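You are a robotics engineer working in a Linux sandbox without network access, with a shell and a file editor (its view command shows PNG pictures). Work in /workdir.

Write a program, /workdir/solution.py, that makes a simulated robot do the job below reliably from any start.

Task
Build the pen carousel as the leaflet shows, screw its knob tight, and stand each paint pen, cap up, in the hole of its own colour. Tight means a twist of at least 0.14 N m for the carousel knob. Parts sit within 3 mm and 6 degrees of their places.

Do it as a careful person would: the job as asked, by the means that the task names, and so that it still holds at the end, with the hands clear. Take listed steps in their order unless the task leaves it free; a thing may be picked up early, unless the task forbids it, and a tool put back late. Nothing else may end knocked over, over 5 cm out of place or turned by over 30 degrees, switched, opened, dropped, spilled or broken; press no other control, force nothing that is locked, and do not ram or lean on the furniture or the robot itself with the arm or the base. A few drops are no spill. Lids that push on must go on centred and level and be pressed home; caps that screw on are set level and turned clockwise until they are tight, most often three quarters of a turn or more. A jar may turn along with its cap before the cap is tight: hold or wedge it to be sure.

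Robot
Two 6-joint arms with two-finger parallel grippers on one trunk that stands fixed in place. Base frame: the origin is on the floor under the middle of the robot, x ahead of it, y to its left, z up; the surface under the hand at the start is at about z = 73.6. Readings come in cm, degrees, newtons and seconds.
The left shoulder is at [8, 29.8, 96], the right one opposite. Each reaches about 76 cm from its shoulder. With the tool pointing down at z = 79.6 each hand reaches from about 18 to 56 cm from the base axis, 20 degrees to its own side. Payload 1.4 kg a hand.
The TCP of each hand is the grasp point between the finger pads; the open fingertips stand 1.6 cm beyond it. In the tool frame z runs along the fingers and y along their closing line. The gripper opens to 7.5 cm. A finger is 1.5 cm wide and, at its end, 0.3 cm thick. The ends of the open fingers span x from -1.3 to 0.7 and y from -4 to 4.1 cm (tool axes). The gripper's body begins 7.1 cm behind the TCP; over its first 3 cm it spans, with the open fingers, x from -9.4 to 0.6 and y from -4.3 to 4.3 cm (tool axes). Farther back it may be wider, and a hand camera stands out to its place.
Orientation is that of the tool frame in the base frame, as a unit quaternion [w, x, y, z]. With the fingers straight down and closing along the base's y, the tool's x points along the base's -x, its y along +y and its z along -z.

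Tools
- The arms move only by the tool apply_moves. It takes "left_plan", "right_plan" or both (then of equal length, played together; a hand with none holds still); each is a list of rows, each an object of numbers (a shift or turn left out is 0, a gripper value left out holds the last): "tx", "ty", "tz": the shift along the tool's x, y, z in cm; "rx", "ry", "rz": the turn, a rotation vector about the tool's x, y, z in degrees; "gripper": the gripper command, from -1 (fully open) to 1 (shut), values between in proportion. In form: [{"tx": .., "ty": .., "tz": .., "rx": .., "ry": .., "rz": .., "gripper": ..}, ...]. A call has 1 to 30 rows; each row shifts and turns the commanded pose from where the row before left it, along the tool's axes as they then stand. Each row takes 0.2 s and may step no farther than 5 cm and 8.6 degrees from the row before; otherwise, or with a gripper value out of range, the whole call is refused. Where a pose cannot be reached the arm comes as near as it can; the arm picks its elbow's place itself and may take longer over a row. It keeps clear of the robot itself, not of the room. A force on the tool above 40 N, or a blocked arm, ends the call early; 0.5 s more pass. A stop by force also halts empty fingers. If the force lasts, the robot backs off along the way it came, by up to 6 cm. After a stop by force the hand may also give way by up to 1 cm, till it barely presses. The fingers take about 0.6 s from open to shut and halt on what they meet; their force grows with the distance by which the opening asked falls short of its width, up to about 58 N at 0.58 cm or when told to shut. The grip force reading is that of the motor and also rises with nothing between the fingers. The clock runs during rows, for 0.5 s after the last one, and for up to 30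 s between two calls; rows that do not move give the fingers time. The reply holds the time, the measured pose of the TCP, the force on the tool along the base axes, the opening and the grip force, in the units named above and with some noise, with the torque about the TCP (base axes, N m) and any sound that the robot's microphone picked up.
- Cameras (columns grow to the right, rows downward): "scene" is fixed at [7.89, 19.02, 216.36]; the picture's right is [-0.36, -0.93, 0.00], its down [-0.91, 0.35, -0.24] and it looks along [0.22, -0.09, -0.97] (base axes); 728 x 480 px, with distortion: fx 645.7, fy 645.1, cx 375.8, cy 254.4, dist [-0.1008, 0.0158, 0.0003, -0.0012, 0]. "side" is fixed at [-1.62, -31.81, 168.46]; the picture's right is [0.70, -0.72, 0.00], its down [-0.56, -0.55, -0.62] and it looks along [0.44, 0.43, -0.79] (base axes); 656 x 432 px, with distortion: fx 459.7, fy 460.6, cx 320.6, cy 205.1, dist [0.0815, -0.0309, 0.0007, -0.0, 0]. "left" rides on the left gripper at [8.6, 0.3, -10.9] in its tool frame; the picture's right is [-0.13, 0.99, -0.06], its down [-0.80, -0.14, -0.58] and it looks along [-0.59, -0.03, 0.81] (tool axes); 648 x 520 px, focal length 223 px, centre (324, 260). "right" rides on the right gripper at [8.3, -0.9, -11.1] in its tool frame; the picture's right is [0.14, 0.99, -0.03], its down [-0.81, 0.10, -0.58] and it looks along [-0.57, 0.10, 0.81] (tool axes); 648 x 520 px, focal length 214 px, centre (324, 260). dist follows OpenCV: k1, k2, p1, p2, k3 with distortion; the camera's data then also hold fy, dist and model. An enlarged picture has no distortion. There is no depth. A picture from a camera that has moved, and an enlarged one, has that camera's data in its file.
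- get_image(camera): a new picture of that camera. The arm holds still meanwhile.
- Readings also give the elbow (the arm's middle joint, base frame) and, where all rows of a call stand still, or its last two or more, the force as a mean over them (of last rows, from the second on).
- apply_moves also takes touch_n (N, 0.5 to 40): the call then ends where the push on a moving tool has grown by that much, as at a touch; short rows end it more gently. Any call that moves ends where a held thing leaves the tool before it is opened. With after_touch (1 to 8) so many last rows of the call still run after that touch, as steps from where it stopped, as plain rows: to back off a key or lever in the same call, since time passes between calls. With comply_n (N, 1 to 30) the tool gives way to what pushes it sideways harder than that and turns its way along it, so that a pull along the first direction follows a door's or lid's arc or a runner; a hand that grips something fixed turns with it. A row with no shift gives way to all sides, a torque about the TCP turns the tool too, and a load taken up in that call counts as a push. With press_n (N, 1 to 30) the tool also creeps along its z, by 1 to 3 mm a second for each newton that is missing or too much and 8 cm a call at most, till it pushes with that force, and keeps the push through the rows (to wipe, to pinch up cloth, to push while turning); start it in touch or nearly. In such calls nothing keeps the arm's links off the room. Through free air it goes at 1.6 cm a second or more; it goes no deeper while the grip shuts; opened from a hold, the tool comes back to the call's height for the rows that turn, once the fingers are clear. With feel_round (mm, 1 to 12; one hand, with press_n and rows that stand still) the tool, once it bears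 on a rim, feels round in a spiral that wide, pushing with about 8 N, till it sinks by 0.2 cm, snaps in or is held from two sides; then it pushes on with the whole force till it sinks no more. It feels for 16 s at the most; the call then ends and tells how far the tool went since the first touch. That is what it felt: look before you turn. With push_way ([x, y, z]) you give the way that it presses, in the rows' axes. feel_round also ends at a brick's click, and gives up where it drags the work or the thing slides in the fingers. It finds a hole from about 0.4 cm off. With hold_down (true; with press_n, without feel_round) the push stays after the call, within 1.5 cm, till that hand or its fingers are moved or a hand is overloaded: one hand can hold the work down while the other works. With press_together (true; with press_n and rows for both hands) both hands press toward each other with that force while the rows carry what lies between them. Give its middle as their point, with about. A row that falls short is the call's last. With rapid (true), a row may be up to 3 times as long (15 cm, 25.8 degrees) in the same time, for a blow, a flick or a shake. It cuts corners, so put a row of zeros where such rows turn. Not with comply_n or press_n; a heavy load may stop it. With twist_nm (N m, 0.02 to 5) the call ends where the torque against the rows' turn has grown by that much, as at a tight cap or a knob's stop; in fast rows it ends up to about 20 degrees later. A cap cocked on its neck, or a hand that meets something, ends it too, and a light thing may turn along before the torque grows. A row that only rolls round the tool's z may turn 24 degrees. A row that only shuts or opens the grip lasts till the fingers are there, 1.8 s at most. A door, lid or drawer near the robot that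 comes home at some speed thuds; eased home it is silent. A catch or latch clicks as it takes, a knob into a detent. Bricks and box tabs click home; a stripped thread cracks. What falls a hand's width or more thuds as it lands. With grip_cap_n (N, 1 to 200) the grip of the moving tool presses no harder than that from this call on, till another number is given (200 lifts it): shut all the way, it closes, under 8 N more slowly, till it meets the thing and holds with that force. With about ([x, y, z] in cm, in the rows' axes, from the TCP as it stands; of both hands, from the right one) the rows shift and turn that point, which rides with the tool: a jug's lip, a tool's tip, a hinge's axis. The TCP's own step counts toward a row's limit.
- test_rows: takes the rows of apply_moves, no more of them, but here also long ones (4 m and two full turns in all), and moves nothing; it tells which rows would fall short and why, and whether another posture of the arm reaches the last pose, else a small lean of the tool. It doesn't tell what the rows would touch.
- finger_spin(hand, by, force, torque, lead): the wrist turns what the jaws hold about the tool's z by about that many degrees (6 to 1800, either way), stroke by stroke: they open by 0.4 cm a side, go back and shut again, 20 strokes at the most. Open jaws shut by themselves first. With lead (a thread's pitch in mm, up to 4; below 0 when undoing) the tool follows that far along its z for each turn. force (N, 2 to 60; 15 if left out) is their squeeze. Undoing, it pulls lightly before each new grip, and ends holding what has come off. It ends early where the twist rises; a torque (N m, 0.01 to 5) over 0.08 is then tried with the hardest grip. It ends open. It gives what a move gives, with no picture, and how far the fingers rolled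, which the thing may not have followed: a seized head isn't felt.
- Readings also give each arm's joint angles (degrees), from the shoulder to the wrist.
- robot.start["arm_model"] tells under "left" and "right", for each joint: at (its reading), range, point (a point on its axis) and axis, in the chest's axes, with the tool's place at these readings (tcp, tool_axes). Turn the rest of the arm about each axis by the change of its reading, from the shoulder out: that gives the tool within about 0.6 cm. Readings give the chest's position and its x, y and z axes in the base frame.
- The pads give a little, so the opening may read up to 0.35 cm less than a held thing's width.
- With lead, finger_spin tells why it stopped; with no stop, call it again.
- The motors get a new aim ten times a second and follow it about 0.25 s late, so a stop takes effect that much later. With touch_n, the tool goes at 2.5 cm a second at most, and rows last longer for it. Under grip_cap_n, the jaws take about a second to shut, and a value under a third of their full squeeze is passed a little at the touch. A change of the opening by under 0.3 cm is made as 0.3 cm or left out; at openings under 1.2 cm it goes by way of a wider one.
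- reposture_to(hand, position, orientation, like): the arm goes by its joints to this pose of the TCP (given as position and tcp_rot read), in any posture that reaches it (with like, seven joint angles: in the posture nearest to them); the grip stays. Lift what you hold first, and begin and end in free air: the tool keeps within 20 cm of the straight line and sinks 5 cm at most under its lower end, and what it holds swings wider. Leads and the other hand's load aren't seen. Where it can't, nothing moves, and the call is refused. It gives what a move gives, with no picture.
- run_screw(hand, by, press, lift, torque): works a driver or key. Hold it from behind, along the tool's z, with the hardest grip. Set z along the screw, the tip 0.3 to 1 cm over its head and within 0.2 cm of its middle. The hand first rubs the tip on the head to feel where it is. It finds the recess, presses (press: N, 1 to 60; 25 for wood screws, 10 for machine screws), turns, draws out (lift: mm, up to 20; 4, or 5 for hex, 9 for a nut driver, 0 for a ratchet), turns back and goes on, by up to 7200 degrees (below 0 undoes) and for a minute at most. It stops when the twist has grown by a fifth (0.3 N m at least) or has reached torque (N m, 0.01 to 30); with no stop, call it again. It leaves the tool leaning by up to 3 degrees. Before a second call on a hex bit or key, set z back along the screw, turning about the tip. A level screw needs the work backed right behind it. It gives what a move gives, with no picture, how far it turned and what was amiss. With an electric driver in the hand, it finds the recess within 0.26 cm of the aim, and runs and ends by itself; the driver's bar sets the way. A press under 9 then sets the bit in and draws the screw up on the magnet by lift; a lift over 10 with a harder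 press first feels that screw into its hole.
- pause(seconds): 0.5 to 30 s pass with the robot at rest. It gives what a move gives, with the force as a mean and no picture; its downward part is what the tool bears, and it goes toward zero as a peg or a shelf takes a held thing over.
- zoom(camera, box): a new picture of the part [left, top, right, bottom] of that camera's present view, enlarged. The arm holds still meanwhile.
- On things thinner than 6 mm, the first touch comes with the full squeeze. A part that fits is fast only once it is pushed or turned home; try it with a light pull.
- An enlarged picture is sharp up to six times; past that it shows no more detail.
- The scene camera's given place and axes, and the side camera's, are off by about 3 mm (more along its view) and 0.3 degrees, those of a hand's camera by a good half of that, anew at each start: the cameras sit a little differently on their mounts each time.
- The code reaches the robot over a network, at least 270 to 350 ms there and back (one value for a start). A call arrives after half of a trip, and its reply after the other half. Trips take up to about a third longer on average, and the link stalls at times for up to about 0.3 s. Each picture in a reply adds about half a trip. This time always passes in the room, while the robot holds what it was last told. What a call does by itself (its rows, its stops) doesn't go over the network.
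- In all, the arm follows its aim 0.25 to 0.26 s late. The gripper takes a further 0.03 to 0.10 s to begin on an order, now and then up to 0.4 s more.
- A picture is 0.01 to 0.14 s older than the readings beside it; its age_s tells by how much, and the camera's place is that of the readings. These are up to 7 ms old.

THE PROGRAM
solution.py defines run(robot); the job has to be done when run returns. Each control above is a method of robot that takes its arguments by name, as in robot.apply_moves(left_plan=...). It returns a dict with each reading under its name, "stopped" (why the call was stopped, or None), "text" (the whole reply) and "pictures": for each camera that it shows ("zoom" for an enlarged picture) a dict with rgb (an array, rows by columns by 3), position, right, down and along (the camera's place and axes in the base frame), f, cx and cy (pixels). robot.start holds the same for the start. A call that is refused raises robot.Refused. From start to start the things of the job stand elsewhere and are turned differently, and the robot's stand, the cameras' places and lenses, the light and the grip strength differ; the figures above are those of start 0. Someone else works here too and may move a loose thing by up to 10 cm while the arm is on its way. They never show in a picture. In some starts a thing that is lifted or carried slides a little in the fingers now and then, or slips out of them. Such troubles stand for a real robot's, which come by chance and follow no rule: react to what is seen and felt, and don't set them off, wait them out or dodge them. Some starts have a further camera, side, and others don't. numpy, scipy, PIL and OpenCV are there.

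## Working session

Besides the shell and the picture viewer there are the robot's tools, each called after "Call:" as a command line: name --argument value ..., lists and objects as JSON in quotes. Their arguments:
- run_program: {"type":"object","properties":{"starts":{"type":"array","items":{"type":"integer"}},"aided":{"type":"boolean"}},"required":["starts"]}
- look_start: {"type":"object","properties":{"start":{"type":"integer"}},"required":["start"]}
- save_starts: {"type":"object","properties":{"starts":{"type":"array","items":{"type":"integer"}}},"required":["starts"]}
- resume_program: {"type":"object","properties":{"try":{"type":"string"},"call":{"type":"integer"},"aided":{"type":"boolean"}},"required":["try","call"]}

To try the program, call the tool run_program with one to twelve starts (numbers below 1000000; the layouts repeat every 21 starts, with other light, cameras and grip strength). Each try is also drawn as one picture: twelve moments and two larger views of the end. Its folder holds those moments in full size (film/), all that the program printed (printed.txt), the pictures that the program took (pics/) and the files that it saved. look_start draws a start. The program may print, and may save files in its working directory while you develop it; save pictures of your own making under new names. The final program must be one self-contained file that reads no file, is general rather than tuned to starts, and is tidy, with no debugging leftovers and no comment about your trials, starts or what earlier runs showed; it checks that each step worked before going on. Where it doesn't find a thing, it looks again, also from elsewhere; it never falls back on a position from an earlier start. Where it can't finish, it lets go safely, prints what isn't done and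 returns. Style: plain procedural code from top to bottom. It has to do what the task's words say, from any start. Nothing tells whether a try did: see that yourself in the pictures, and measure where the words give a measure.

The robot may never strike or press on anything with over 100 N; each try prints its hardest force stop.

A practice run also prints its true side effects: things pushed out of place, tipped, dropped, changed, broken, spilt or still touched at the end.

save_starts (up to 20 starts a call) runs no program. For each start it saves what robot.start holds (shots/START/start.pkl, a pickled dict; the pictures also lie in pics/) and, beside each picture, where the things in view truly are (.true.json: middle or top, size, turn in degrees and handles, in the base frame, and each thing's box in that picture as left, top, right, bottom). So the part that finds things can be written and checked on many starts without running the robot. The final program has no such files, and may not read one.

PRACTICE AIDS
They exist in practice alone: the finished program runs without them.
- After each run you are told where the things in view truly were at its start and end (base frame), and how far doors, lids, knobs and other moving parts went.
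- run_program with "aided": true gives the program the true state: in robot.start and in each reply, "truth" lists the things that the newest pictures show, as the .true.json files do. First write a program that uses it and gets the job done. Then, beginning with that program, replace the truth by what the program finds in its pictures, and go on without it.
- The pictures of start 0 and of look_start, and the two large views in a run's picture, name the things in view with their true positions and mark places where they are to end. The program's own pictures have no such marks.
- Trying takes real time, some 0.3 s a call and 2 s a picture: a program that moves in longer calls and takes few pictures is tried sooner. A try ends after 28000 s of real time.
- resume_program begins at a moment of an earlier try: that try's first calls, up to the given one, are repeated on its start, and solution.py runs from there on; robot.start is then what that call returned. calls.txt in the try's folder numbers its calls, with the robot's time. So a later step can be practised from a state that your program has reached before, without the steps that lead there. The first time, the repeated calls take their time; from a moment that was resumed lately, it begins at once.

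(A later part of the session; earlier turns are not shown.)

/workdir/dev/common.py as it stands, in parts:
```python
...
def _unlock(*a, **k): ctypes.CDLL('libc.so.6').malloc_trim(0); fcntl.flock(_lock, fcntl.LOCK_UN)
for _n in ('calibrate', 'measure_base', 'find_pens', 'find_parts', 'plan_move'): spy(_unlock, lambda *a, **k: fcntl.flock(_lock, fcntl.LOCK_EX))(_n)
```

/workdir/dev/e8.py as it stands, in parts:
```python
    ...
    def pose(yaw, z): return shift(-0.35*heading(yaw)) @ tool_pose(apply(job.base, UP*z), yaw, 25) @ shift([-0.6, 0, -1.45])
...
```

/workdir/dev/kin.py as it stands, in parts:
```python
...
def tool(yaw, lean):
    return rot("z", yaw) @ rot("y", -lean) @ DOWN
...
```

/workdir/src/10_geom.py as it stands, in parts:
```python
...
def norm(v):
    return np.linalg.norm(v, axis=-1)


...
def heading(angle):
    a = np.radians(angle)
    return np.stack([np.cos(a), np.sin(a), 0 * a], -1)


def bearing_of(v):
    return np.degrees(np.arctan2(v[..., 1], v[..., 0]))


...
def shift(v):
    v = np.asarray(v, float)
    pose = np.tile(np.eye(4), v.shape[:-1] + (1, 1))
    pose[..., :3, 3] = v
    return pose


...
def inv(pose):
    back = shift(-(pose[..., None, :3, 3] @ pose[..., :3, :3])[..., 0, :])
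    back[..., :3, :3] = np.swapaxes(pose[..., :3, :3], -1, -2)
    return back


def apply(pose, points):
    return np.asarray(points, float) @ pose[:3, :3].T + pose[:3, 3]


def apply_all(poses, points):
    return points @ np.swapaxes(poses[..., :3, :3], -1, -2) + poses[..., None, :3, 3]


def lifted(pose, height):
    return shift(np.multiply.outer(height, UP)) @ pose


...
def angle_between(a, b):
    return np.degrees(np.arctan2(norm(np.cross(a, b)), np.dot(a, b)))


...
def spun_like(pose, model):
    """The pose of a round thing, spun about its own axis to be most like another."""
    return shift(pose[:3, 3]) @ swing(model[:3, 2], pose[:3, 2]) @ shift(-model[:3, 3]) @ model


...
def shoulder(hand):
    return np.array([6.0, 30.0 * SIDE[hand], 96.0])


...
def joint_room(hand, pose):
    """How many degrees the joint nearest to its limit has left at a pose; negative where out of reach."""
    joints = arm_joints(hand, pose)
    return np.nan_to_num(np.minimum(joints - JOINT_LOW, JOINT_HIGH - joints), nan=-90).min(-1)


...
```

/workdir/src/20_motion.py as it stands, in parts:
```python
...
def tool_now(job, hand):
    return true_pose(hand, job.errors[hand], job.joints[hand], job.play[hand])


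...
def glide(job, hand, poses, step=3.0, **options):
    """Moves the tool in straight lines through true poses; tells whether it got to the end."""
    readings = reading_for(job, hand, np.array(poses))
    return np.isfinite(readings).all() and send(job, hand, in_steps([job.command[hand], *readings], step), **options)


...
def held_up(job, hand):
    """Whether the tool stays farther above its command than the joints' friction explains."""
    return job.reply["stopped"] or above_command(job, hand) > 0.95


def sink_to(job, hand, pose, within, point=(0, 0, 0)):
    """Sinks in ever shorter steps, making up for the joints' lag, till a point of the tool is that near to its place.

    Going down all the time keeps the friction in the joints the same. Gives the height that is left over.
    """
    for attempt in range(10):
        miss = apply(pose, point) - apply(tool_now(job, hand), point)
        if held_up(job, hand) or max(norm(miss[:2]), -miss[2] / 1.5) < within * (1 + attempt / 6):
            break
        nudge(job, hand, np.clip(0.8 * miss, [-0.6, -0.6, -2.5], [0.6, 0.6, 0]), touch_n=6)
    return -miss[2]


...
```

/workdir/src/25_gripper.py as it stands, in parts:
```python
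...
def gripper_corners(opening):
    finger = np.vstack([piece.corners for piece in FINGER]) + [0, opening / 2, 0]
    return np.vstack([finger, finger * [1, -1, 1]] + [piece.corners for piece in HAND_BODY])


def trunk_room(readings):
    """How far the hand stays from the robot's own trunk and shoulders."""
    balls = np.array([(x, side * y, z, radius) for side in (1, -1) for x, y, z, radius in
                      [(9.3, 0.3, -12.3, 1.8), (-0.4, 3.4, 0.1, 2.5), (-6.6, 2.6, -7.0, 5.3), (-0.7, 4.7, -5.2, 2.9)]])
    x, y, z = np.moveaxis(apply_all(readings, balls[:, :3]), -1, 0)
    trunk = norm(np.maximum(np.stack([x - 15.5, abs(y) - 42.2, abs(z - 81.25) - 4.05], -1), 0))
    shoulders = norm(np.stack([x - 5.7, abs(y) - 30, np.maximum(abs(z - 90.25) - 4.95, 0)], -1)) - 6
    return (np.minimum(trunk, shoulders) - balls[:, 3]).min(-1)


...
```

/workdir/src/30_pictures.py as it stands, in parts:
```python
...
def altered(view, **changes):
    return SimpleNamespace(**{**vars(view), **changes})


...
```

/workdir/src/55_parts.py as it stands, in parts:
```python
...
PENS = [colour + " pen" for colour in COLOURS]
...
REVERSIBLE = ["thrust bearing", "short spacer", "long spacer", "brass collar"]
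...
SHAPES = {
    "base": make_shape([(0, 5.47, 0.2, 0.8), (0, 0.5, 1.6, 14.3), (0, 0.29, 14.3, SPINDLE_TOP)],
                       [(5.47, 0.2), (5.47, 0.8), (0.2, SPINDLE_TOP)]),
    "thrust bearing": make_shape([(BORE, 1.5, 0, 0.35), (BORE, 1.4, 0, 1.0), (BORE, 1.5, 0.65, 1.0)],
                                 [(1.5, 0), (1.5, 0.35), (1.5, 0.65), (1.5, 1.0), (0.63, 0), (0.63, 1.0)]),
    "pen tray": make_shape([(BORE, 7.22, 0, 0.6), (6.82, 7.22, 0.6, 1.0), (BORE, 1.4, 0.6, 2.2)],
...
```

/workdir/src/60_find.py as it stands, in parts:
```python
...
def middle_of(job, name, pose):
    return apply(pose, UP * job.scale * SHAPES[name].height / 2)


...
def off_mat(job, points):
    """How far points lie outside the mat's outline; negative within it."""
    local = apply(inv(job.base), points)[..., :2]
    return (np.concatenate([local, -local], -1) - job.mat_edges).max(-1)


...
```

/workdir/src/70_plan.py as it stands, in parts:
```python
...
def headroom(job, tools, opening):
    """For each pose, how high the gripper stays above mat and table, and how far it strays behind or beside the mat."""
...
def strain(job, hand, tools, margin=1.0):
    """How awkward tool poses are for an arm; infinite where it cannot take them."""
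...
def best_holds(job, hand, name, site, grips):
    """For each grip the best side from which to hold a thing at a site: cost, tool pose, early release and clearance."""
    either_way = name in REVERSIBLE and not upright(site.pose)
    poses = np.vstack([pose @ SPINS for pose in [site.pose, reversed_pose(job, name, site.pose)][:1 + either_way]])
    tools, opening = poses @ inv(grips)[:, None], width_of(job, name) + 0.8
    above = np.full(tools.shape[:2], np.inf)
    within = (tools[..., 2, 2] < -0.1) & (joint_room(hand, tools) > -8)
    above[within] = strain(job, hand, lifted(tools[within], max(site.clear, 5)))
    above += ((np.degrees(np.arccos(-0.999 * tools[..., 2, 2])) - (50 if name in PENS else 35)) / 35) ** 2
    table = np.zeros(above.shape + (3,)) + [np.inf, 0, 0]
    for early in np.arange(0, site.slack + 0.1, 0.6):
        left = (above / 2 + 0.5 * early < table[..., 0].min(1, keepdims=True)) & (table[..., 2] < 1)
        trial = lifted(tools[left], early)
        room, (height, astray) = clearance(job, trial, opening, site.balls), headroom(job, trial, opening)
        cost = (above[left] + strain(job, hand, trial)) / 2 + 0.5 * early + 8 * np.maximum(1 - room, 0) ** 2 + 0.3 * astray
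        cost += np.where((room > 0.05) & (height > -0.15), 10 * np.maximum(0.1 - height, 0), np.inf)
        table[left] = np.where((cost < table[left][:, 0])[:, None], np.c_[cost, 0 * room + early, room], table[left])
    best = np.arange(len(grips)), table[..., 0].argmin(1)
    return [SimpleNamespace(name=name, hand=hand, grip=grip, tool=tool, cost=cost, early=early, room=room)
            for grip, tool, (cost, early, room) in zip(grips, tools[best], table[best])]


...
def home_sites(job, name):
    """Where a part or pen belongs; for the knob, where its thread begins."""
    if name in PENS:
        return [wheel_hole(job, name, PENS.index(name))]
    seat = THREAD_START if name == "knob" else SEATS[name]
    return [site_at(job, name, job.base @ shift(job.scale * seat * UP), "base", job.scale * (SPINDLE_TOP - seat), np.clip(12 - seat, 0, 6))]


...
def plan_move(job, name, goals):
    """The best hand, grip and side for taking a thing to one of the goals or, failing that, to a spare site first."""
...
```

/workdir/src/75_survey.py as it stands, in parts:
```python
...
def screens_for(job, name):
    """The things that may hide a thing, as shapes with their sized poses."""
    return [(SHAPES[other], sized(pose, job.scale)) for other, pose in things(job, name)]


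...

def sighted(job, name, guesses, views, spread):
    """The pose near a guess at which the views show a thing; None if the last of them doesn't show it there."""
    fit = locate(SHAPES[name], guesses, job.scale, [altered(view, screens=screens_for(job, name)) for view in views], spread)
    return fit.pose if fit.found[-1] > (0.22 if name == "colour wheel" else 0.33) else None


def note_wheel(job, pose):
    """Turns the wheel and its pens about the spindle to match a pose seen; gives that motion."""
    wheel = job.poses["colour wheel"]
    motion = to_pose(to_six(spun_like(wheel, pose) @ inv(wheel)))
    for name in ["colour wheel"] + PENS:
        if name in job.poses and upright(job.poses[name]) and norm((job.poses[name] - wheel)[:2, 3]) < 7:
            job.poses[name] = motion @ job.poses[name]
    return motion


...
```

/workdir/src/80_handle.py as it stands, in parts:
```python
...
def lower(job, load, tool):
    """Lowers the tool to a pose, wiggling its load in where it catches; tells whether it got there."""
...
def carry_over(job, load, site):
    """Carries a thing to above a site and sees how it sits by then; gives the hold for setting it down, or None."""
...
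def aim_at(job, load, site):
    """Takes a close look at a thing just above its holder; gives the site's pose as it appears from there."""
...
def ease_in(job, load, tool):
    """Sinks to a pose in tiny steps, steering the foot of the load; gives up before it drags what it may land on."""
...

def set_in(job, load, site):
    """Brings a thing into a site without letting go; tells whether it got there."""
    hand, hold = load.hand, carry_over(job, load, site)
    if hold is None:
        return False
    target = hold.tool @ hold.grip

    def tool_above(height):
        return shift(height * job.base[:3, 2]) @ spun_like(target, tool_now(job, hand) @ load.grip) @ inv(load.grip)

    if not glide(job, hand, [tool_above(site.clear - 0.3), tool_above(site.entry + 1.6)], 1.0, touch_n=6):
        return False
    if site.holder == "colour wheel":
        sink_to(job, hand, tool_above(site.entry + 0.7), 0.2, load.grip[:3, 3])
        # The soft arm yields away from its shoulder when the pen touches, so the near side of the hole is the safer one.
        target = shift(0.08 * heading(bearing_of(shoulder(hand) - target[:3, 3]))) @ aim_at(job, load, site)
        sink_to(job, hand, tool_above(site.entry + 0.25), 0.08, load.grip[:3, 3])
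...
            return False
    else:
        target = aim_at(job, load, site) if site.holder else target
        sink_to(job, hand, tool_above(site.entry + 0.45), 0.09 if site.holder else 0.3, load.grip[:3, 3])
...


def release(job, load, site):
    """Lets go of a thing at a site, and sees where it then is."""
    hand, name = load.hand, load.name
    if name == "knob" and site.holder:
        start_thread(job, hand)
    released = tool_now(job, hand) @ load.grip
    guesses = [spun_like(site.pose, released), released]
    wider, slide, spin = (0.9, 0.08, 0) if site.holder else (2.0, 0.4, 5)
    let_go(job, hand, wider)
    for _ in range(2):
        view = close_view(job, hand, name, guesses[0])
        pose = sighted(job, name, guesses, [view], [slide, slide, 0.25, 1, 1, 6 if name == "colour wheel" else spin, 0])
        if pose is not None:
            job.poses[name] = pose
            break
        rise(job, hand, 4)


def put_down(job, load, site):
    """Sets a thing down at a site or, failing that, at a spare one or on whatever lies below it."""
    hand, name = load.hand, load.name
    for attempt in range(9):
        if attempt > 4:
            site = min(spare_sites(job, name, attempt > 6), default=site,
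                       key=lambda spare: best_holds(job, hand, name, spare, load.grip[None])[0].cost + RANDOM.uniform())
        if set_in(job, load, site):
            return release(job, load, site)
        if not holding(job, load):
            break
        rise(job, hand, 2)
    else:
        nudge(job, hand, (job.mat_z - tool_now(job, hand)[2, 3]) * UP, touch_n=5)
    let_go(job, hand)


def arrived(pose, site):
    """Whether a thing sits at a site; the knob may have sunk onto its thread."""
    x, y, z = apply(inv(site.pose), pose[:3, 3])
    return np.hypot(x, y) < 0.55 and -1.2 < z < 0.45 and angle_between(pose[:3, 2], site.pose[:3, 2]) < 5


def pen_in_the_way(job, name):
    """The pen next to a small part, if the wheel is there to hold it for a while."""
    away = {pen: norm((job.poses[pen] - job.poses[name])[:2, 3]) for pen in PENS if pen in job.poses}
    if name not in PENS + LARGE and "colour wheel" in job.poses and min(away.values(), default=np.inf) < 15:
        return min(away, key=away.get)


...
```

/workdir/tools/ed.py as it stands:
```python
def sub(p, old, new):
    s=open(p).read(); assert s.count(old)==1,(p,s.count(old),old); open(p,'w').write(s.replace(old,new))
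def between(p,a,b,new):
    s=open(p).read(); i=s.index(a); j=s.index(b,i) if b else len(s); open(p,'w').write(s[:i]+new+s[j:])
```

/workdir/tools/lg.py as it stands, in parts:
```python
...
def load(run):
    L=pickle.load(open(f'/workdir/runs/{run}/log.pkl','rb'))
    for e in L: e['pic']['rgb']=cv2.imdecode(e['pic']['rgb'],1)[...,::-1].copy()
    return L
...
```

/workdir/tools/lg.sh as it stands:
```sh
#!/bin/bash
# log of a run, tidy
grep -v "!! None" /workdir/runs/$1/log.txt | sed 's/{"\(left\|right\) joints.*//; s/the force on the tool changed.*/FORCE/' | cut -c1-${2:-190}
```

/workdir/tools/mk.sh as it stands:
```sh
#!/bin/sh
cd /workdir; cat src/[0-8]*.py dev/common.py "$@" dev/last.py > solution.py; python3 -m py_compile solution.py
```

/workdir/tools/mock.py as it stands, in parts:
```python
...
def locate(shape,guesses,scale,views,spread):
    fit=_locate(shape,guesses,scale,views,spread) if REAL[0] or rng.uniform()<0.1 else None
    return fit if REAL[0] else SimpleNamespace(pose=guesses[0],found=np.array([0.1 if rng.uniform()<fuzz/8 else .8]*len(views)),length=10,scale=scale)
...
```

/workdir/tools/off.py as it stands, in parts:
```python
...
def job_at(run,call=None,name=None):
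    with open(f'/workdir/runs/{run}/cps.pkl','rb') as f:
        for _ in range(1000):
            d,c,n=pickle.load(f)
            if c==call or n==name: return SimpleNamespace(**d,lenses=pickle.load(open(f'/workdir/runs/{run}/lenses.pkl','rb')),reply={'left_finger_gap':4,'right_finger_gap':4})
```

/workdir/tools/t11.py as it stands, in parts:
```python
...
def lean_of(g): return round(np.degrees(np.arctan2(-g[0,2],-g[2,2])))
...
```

View /workdir/v/a.png

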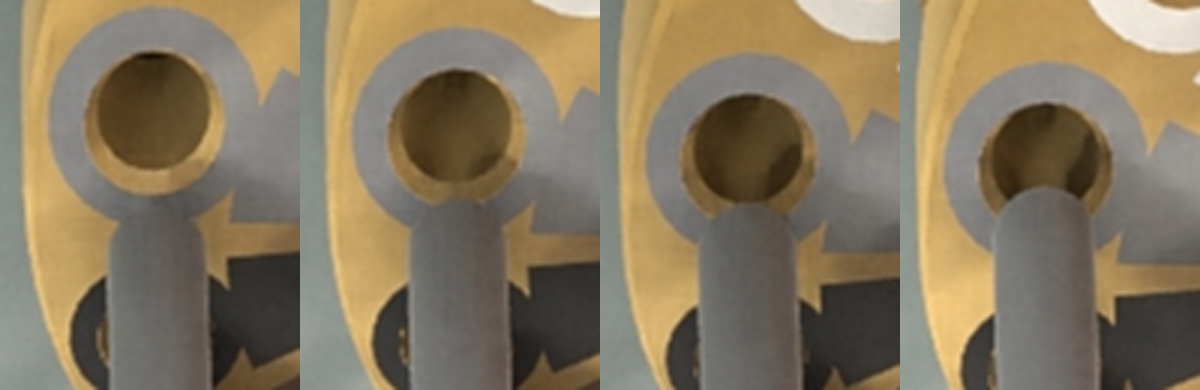

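```bash
cd /workdir && cat > /tmp/e.py <<'EOF'
import sys; sys.path.insert(0,'tools')
from ed import *
p='src/75_survey.py'
between(p,'def sighted','def note_wheel','''def sighted(job, name, guesses, views, spread):
    """The pose near a guess at which the views show a thing, or else the last view with more leeway; None if it doesn't."""
    views = [altered(view, screens=screens_for(job, name)) for view in views]
    for some, leeway, least in ((views, 0, 0.22 if name == "colour wheel" else 0.33), (views[-1:], 0.3, 0.4)):
        fit = locate(SHAPES[name], guesses, job.scale, some, np.maximum(spread, [leeway] * 3 + [0] * 4))
        if fit.found[-1] > least:
            return fit.pose
    return None


''')
p='src/25_gripper.py'
sub(p,'''    """How far the hand stays from the robot's own trunk and shoulders."""''','''    """How far the hand, and its camera's line of sight to the fingertips, stay from the robot's own trunk and shoulders."""''')
sub(p,'''[(9.3, 0.3, -12.3, 1.8), (-0.4, 3.4, 0.1, 2.5), (-6.6, 2.6, -7.0, 5.3), (-0.7, 4.7, -5.2, 2.9)]])''','''[(9.3, 0.3, -12.3, 1.8), (-0.4, 3.4, 0.1, 2.5), (-6.6, 2.6, -7.0, 5.3), (-0.7, 4.7, -5.2, 2.9),
                       (7.0, 0, -8.7, 0.4), (5.5, 0, -6.6, 0.4), (4.0, 0, -4.5, 0.4), (2.5, 0, -2.4, 0.4)]])''')
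p='src/20_motion.py'
sub(p,'''        if held_up(job, hand) or max(norm(miss[:2]), -miss[2] / 1.5) < within * (1 + attempt / 6):''','''        deflected = attempt and norm(miss[:2]) > 0.85
        if deflected or held_up(job, hand) or max(norm(miss[:2]), -miss[2] / 1.5) < within * (1 + attempt / 6):''')
p='src/70_plan.py'
sub(p,'''        cost = (above[left] + strain''','''        if site.pose[2, 3] < job.mat_z + 1:
            room = np.where(headroom(job, trial, opening + 3)[0] > -0.15, room, np.minimum(room, 0.45))
        cost = (above[left] + strain''')
sub(p,'''    within = (tools[..., 2, 2] < -0.1) & (joint_room(hand, tools) > -8)
    above[within] = strain(job, hand, lifted(tools[within], max(site.clear, 5)))''','''    in_reach = (tools[..., 2, 2] < -0.1) & (joint_room(hand, tools) > -8)
    above[in_reach] = strain(job, hand, lifted(tools[in_reach], max(site.clear, 5)))''')
p='src/80_handle.py'
between(p,'def arrived','def pen_in_the_way','''def arrived(pose, site):
    """Whether a thing sits at a site, as far as the arms' errors let one tell; the knob may have sunk onto its thread."""
    x, y, z = apply(inv(site.pose), pose[:3, 3])
    return np.hypot(x, y) < 0.9 and -1.4 < z < 0.85 and angle_between(pose[:3, 2], site.pose[:3, 2]) < 6


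''')
between(p,'def set_in','def release','''def set_in(job, load, site, nearer):
    """Brings a thing into a site, aiming that much nearer to the shoulder, without letting go; tells whether it got there."""
    hand, hold = load.hand, carry_over(job, load, site)
    if hold is None:
        return False
    target = hold.tool @ hold.grip

    def tool_above(height):
        return shift(height * job.base[:3, 2]) @ spun_like(target, tool_now(job, hand) @ load.grip) @ inv(load.grip)

    if not glide(job, hand, [tool_above(site.clear - 0.3), tool_above(site.entry + 1.6)], 1.0, touch_n=6):
        return False
    if site.holder == "colour wheel":
        sink_to(job, hand, tool_above(site.entry + 0.7), 0.2, load.grip[:3, 3])
    if site.holder:
        target = shift(nearer * heading(bearing_of(shoulder(hand) - target[:3, 3]))) @ aim_at(job, load, site)
    if site.holder == "colour wheel":
        sink_to(job, hand, tool_above(site.entry + 0.25), 0.08, load.grip[:3, 3])
        if not ease_in(job, load, tool_above(site.entry - 0.7)):
            return False
    else:
        sink_to(job, hand, tool_above(site.entry + 0.45), 0.09 if site.holder else 0.3, load.grip[:3, 3])
    return lower(job, load, tool_above(hold.early + 0.05))


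''')
sub(p,'''    for attempt in range(9):
        if attempt > 4:''','''    # The soft arm yields away from its shoulder when the load touches, so the near side of a hole is the safer one.
    for attempt, nearer in enumerate([0.08, 0.15, 0.4, -0.2, 0.6] + [0.08] * 4):
        if attempt > 4:''')
sub(p,'if set_in(job, load, site):','if set_in(job, load, site, nearer):')
EOF
python3 /tmp/e.py; cd tools;  export OPENBLAS_NUM_THREADS=1; cat > t52.py <<'EOF'
from off import *
from t11 import lean_of
for r,c,n in [('65',514,'knob'),('70',116,'short spacer'),('76',117,'short spacer'),('80',None,'short spacer'),('64',None,'short spacer'),('69',None,'short spacer'),('65',67,'thrust bearing')]:
    job=job_at('023_start'+r,name=n);job.setbacks=0;m,s=plan_move(job,n,home_sites(job,n));print(r,n,m.hand,lean_of(m.grip),round(m.cost,1),round(m.room,1),'yaw',round(bearing_of(-m.tool[:3,0])),'mat',round(bearing_of(job.base[:3,0])),'off',off_mat(job,job.poses[n][:3,3]).round(2),s.holder)
EOF
python3 t52.py; grep -h -A1 "BRING knob\|SEARCH knob" ../runs/023_start65/log.txt | grep plan; grep -h "sighted" ../runs/023_*/log.txt | grep -v "wheel s" | sed 's/.*moved \[\([^]]*\)\].*/\1/' | awk '{d=sqrt($1*$1+$2*$2); if(d>0.5)a++; if($3>0.45||$3<-0.45)b++} END{print NR,a,b}'
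```

```text
65 knob left -25 0.0 1.0 yaw 30 mat 11 off -3.8 base
70 short spacer left -20 0.8 1.3 yaw 9 mat 15 off 0.94 base
76 short spacer right 45 4.3 1.7 yaw 70 mat -8 off 1.22 base
80 short spacer right 40 2.6 0.8 yaw -80 mat 0 off 1.26 base
64 short spacer left 70 1.0 2.3 yaw 18 mat 13 off 3.2 base
69 short spacer right -55 3.5 0.5 yaw 6 mat 9 off 1.48 base
65 thrust bearing left -35 0.9 0.8 yaw -70 mat 11 off -7.96 base
[514 v139]  plan ('left', 5, 0.3, 3.0, 'base', array([40.28, 26.37, 90.25]))
[529 v151]  plan ('left', 10, 0.7, 3.0, 'base', array([40.28, 26.37, 90.25]))
[599 v191]  plan ('left', -30, 0.0, 1.1, 'base', array([40.28, 26.37, 90.25]))
578 11 13
```

```bash
cd /workdir && cat > /tmp/e.py <<'EOF'
import sys; sys.path.insert(0,'tools')
from ed import *
p='src/70_plan.py'
sub(p,'''        if site.pose[2, 3] < job.mat_z + 1:
            room = np.where(headroom(job, trial, opening + 3)[0] > -0.15, room, np.minimum(room, 0.45))
''','''        if off_mat(job, site.pose[:3, 3]) > 0 and name not in PENS:
            tips = gripper_corners(opening)[gripper_corners(opening)[:, 2] > 0]
            room = np.minimum(room, np.maximum(off_mat(job, apply_all(trial, tips)).min(-1), 0.1))
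''')
EOF
python3 /tmp/e.py; cd tools;  export OPENBLAS_NUM_THREADS=1; python3 t52.py; (timeout 500 python3 t11.py 5 2 3 5 16 > /tmp/t11.txt 2>&1 &) ; timeout 500 python3 t11.py 5 6 7 12 13 17 18 19 | cut -c1-200; cat /tmp/t11.txt | cut -c1-200; cd ..; tools/lg.sh 023_start75 170 | grep -A22 "BRING knob" | sed 's/\[0\.[^]]*\] \[[^]]*\] moved/moved/'
```

```text
65 knob left -25 0.0 1.0 yaw 30 mat 11 off -3.8 base
70 short spacer left -30 3.4 0.5 yaw 19 mat 15 off 0.94 base
76 short spacer right 40 5.6 0.4 yaw -80 mat -8 off 1.22 base
80 short spacer right 40 2.6 0.8 yaw -80 mat 0 off 1.26 base
64 short spacer left 70 1.0 1.4 yaw 18 mat 13 off 3.2 base
69 short spacer right -55 3.5 0.5 yaw 6 mat 9 off 1.48 base
65 thrust bearing left -35 0.9 0.8 yaw -70 mat 11 off -7.96 base
6 18.7 r50 l50 r-55 r35 l35 l35 r30 r35 [l140@30] r50 l45 l50 l50 r35 r40 r40 l40 r50 l40 r50 l45 
    short s r-55 c3.9+4.8 rm0.7/0.8 e2.4 J5 -16/-54
7 14.8 r50 l50 l-30 l35 l30 r45 l40 r45 [l150@20] r70 r65 r55 r50 l50 l50 l55 l55 l50 l45 l30 l30 
    short s l-30 c3.1+1.9 rm0.5/0.8 e0.6 J5 -27/-29
12 26.0 l50 l50 r40 r35 r35 l35 r40 l-90 r65 [l120@35] l45 r50 l50 r50 r45 l50 r55 l45 l65 l45 l40 r50 
    knob l-90 c0.6+0.4 rm1.7/3.0 e0.0 J5 -5/18 VIA[33. -3. 77.][-0.1  1.  -0. ]
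13 13.7 r50 r45 r40 l35 l35 r35 l35 r35 [l140@40] l50 l60 l45 r55 r55 r50 l45 l50 l65 l45 l65 l45 
    short s r40 c5.0+0.8 rm0.5/0.9 e1.2 J5 -40/3
17 14.9 l50 r50 r40 r35 l35 r35 l30 r35 [l140@40] l50 r50 r50 r50 l50 l45 l50 r55 r35 l55 l50 r50 
18 14.2 l50 r50 l40 l35 r35 r-35 r45 l40 [r140@35] r45 l45 l50 r50 r60 r70 r45 r50 r45 r55 l50 l55 
    brass c r45 c1.8+3.9 rm0.8/0.3 e0.0 J5 17/-2
19 15.5 l-25 l50 l40 l35 l35 r40 r40 l35 [l140@20] r45 l70 l45 l35 l30 l30 l35 l50 r55 r50 r50 r55 
2 13.9 l-25 l50 l-25 l35 l25 l5 l20 l-25 [l150@20] l50 l50 l50 l50 l50 l45 l50 l40 l30 l35 l50 l45 
3 13.9 r50 r50 r50 l35 l30 l-60 l35 l35 [l150@20] l50 l50 l65 r65 l45 l45 l55 l50 l65 l50 l40 l45 
    nib dis l-60 c2.6+3.2 rm0.4/1.9 e0.0 J5 -3/59
5 15.0 r50 l50 r40 r35 r35 r35 l35 l35 [r120@30] r50 r35 l50 l45 l40 l45 r50 r45 r50 l55 l50 r55 
16 12.7 l-25 l50 l-30 l35 l0 l20 l45 l40 [l150@20] l45 l45 l50 l45 l50 l55 l50 l35 l25 l35 l35 l45 
    brass c l45 c1.4+4.0 rm1.0/0.3 e0.0 J5 -39/0
[262 v84] BRING knob home_sites
[262 v84]  plan ('left', -90, 0.6, 3.0, None, array([ 31.57, -17.27,  77.04]))
[269 v86]   sighted knob l [0.56 0.54] moved [ 0.03 -0.15 -0.01] [ 0.67 -2.25  6.54] 
[277 v87]   grip moved [-0.11 -0.07  0.07] [-0.34  0.27 -0.53] gap 2.81 
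[280 v87]   lowered 1 [-0.02 -0.02  0.06]
[283 v88]   sighted knob l [0.61] moved [ 0.02 -0.15  0.08] [-0.09  0.13 -0.19] 
[283 v88]  plan ('right', 60, 0.3, 2.8, 'base', array([48.74,  3.63, 90.09]))
[290 v90]   sighted knob r [0.44 0.47] moved [ 0.24  0.24 -0.13] [ 0.04  0.13 -4.83] 
[296 v90]   !! stopped in row 4 (right hand): the held thing left the tool; the commanded pose is now the measured one {'stopped in row 4 (right hand)': 'the held thing l
[296 v90]   NO TRAVEL
[310 v100]  SEARCH knob False False
[374 v138]  SEARCH knob True (array([ 31.41, -17.14,  77.07]), array([ 0.3 ,  0.95, -0.03]), '')
[374 v138]  plan ('right', 70, 0.2, 3.0, 'base', array([48.74,  3.63, 90.09]))
[379 v140]   sighted knob r [0.5 0.5] moved [ 0.23  0.06 -0.02] [-0.35 -1.25 -0.68] 
[386 v141]   grip moved [ 0.25  0.14 -0.09] [ 1.09 -0.95 -0.41] gap 2.72 
[388 v142]   grip moved [-0.02 -0.02  0.01] [-1.07 -0.54 -0.12] gap 2.72 
[393 v142]   lowered 2 [ 0.16  0.16 -0.01]
[399 v143]   sighted knob r [0.59] moved [ 0.    0.08 -0.39] [-0.01  0.03  0.01] 
[399 v143] done knob tries 5 cpu 126.27 wall 1081.2 MB 271
[486 v143]   !! stopped in row 10 (left hand): the torque grew by the amount asked; the commanded pose is now the measured one {'stopped in row 10 (left hand)': 'the torq
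[497 v143]   final twist 0.32 20
[500 v144]   sighted knob l [0.5] moved [-0.06 -0.03  0.03] [-0.26 -0.16  0.  ] 
[500 v144] tightened True 101
```

```bash
cd /workdir && cat > /tmp/e.py <<'EOF'
import sys; sys.path.insert(0,'tools')
from ed import *
p='src/70_plan.py'
sub(p,'''        if off_mat(job, site.pose[:3, 3]) > 0 and name not in PENS:''','''        if name in REVERSIBLE and off_mat(job, middle_of(job, name, site.pose)) > 0.5:''')
sub('dev/common.py',"'find_parts', 'plan_move')","'find_parts', 'find_pen', 'plan_move')")
EOF
python3 /tmp/e.py; cd tools;  export OPENBLAS_NUM_THREADS=1; (timeout 500 python3 t11.py 5 3 9 12 18 > /tmp/t11.txt 2>&1 &) ; timeout 550 python3 mock.py 020_start50 1.5 2 2>&1 | tail -12 | cut -c1-150;  cat /tmp/t11.txt | cut -c1-200; cd ..; tools/mk.sh; rm -rf runs/023*/pics
```

```text
   slip
   slip
   search grey pen True
   slip
   search grey pen True
   slip
   search grey pen True
grey pen True 9
   search white pen True
white pen True 3
The carousel is built, its knob is tight and the pens stand in their holes.
calls 1446 cpu 181.230394709
3 12.7 r50 r50 r50 l35 l30 l-30 l35 l35 [l150@20] l50 l50 l65 r65 l45 l45 l55 l50 l65 l50 l40 l45 
9 14.7 r50 l50 l45 r35 l35 l30 l30 l35 [l120@35] r50 l45 l40 l40 l50 r55 r50 l50 r50 l50 r50 l55 
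12 27.4 l50 l50 r40 r35 r35 l35 r40 l-85 r55 [l120@35] l45 r50 l50 r50 r45 l50 r55 l45 l65 l45 l40 r50 
    knob l-85 c0.8+0.5 rm3.0/3.0 e0.0 J5 5/15 VIA[ 32. -17.  77.][ 0.1  1.  -0. ]
18 14.0 l50 r50 l40 l35 r35 l35 r45 l40 [r140@35] r45 l45 l50 r50 r60 r70 r45 r50 r45 r55 l50 l55 
    brass c r45 c1.8+3.9 rm0.8/0.3 e0.0 J5 17/-2
```

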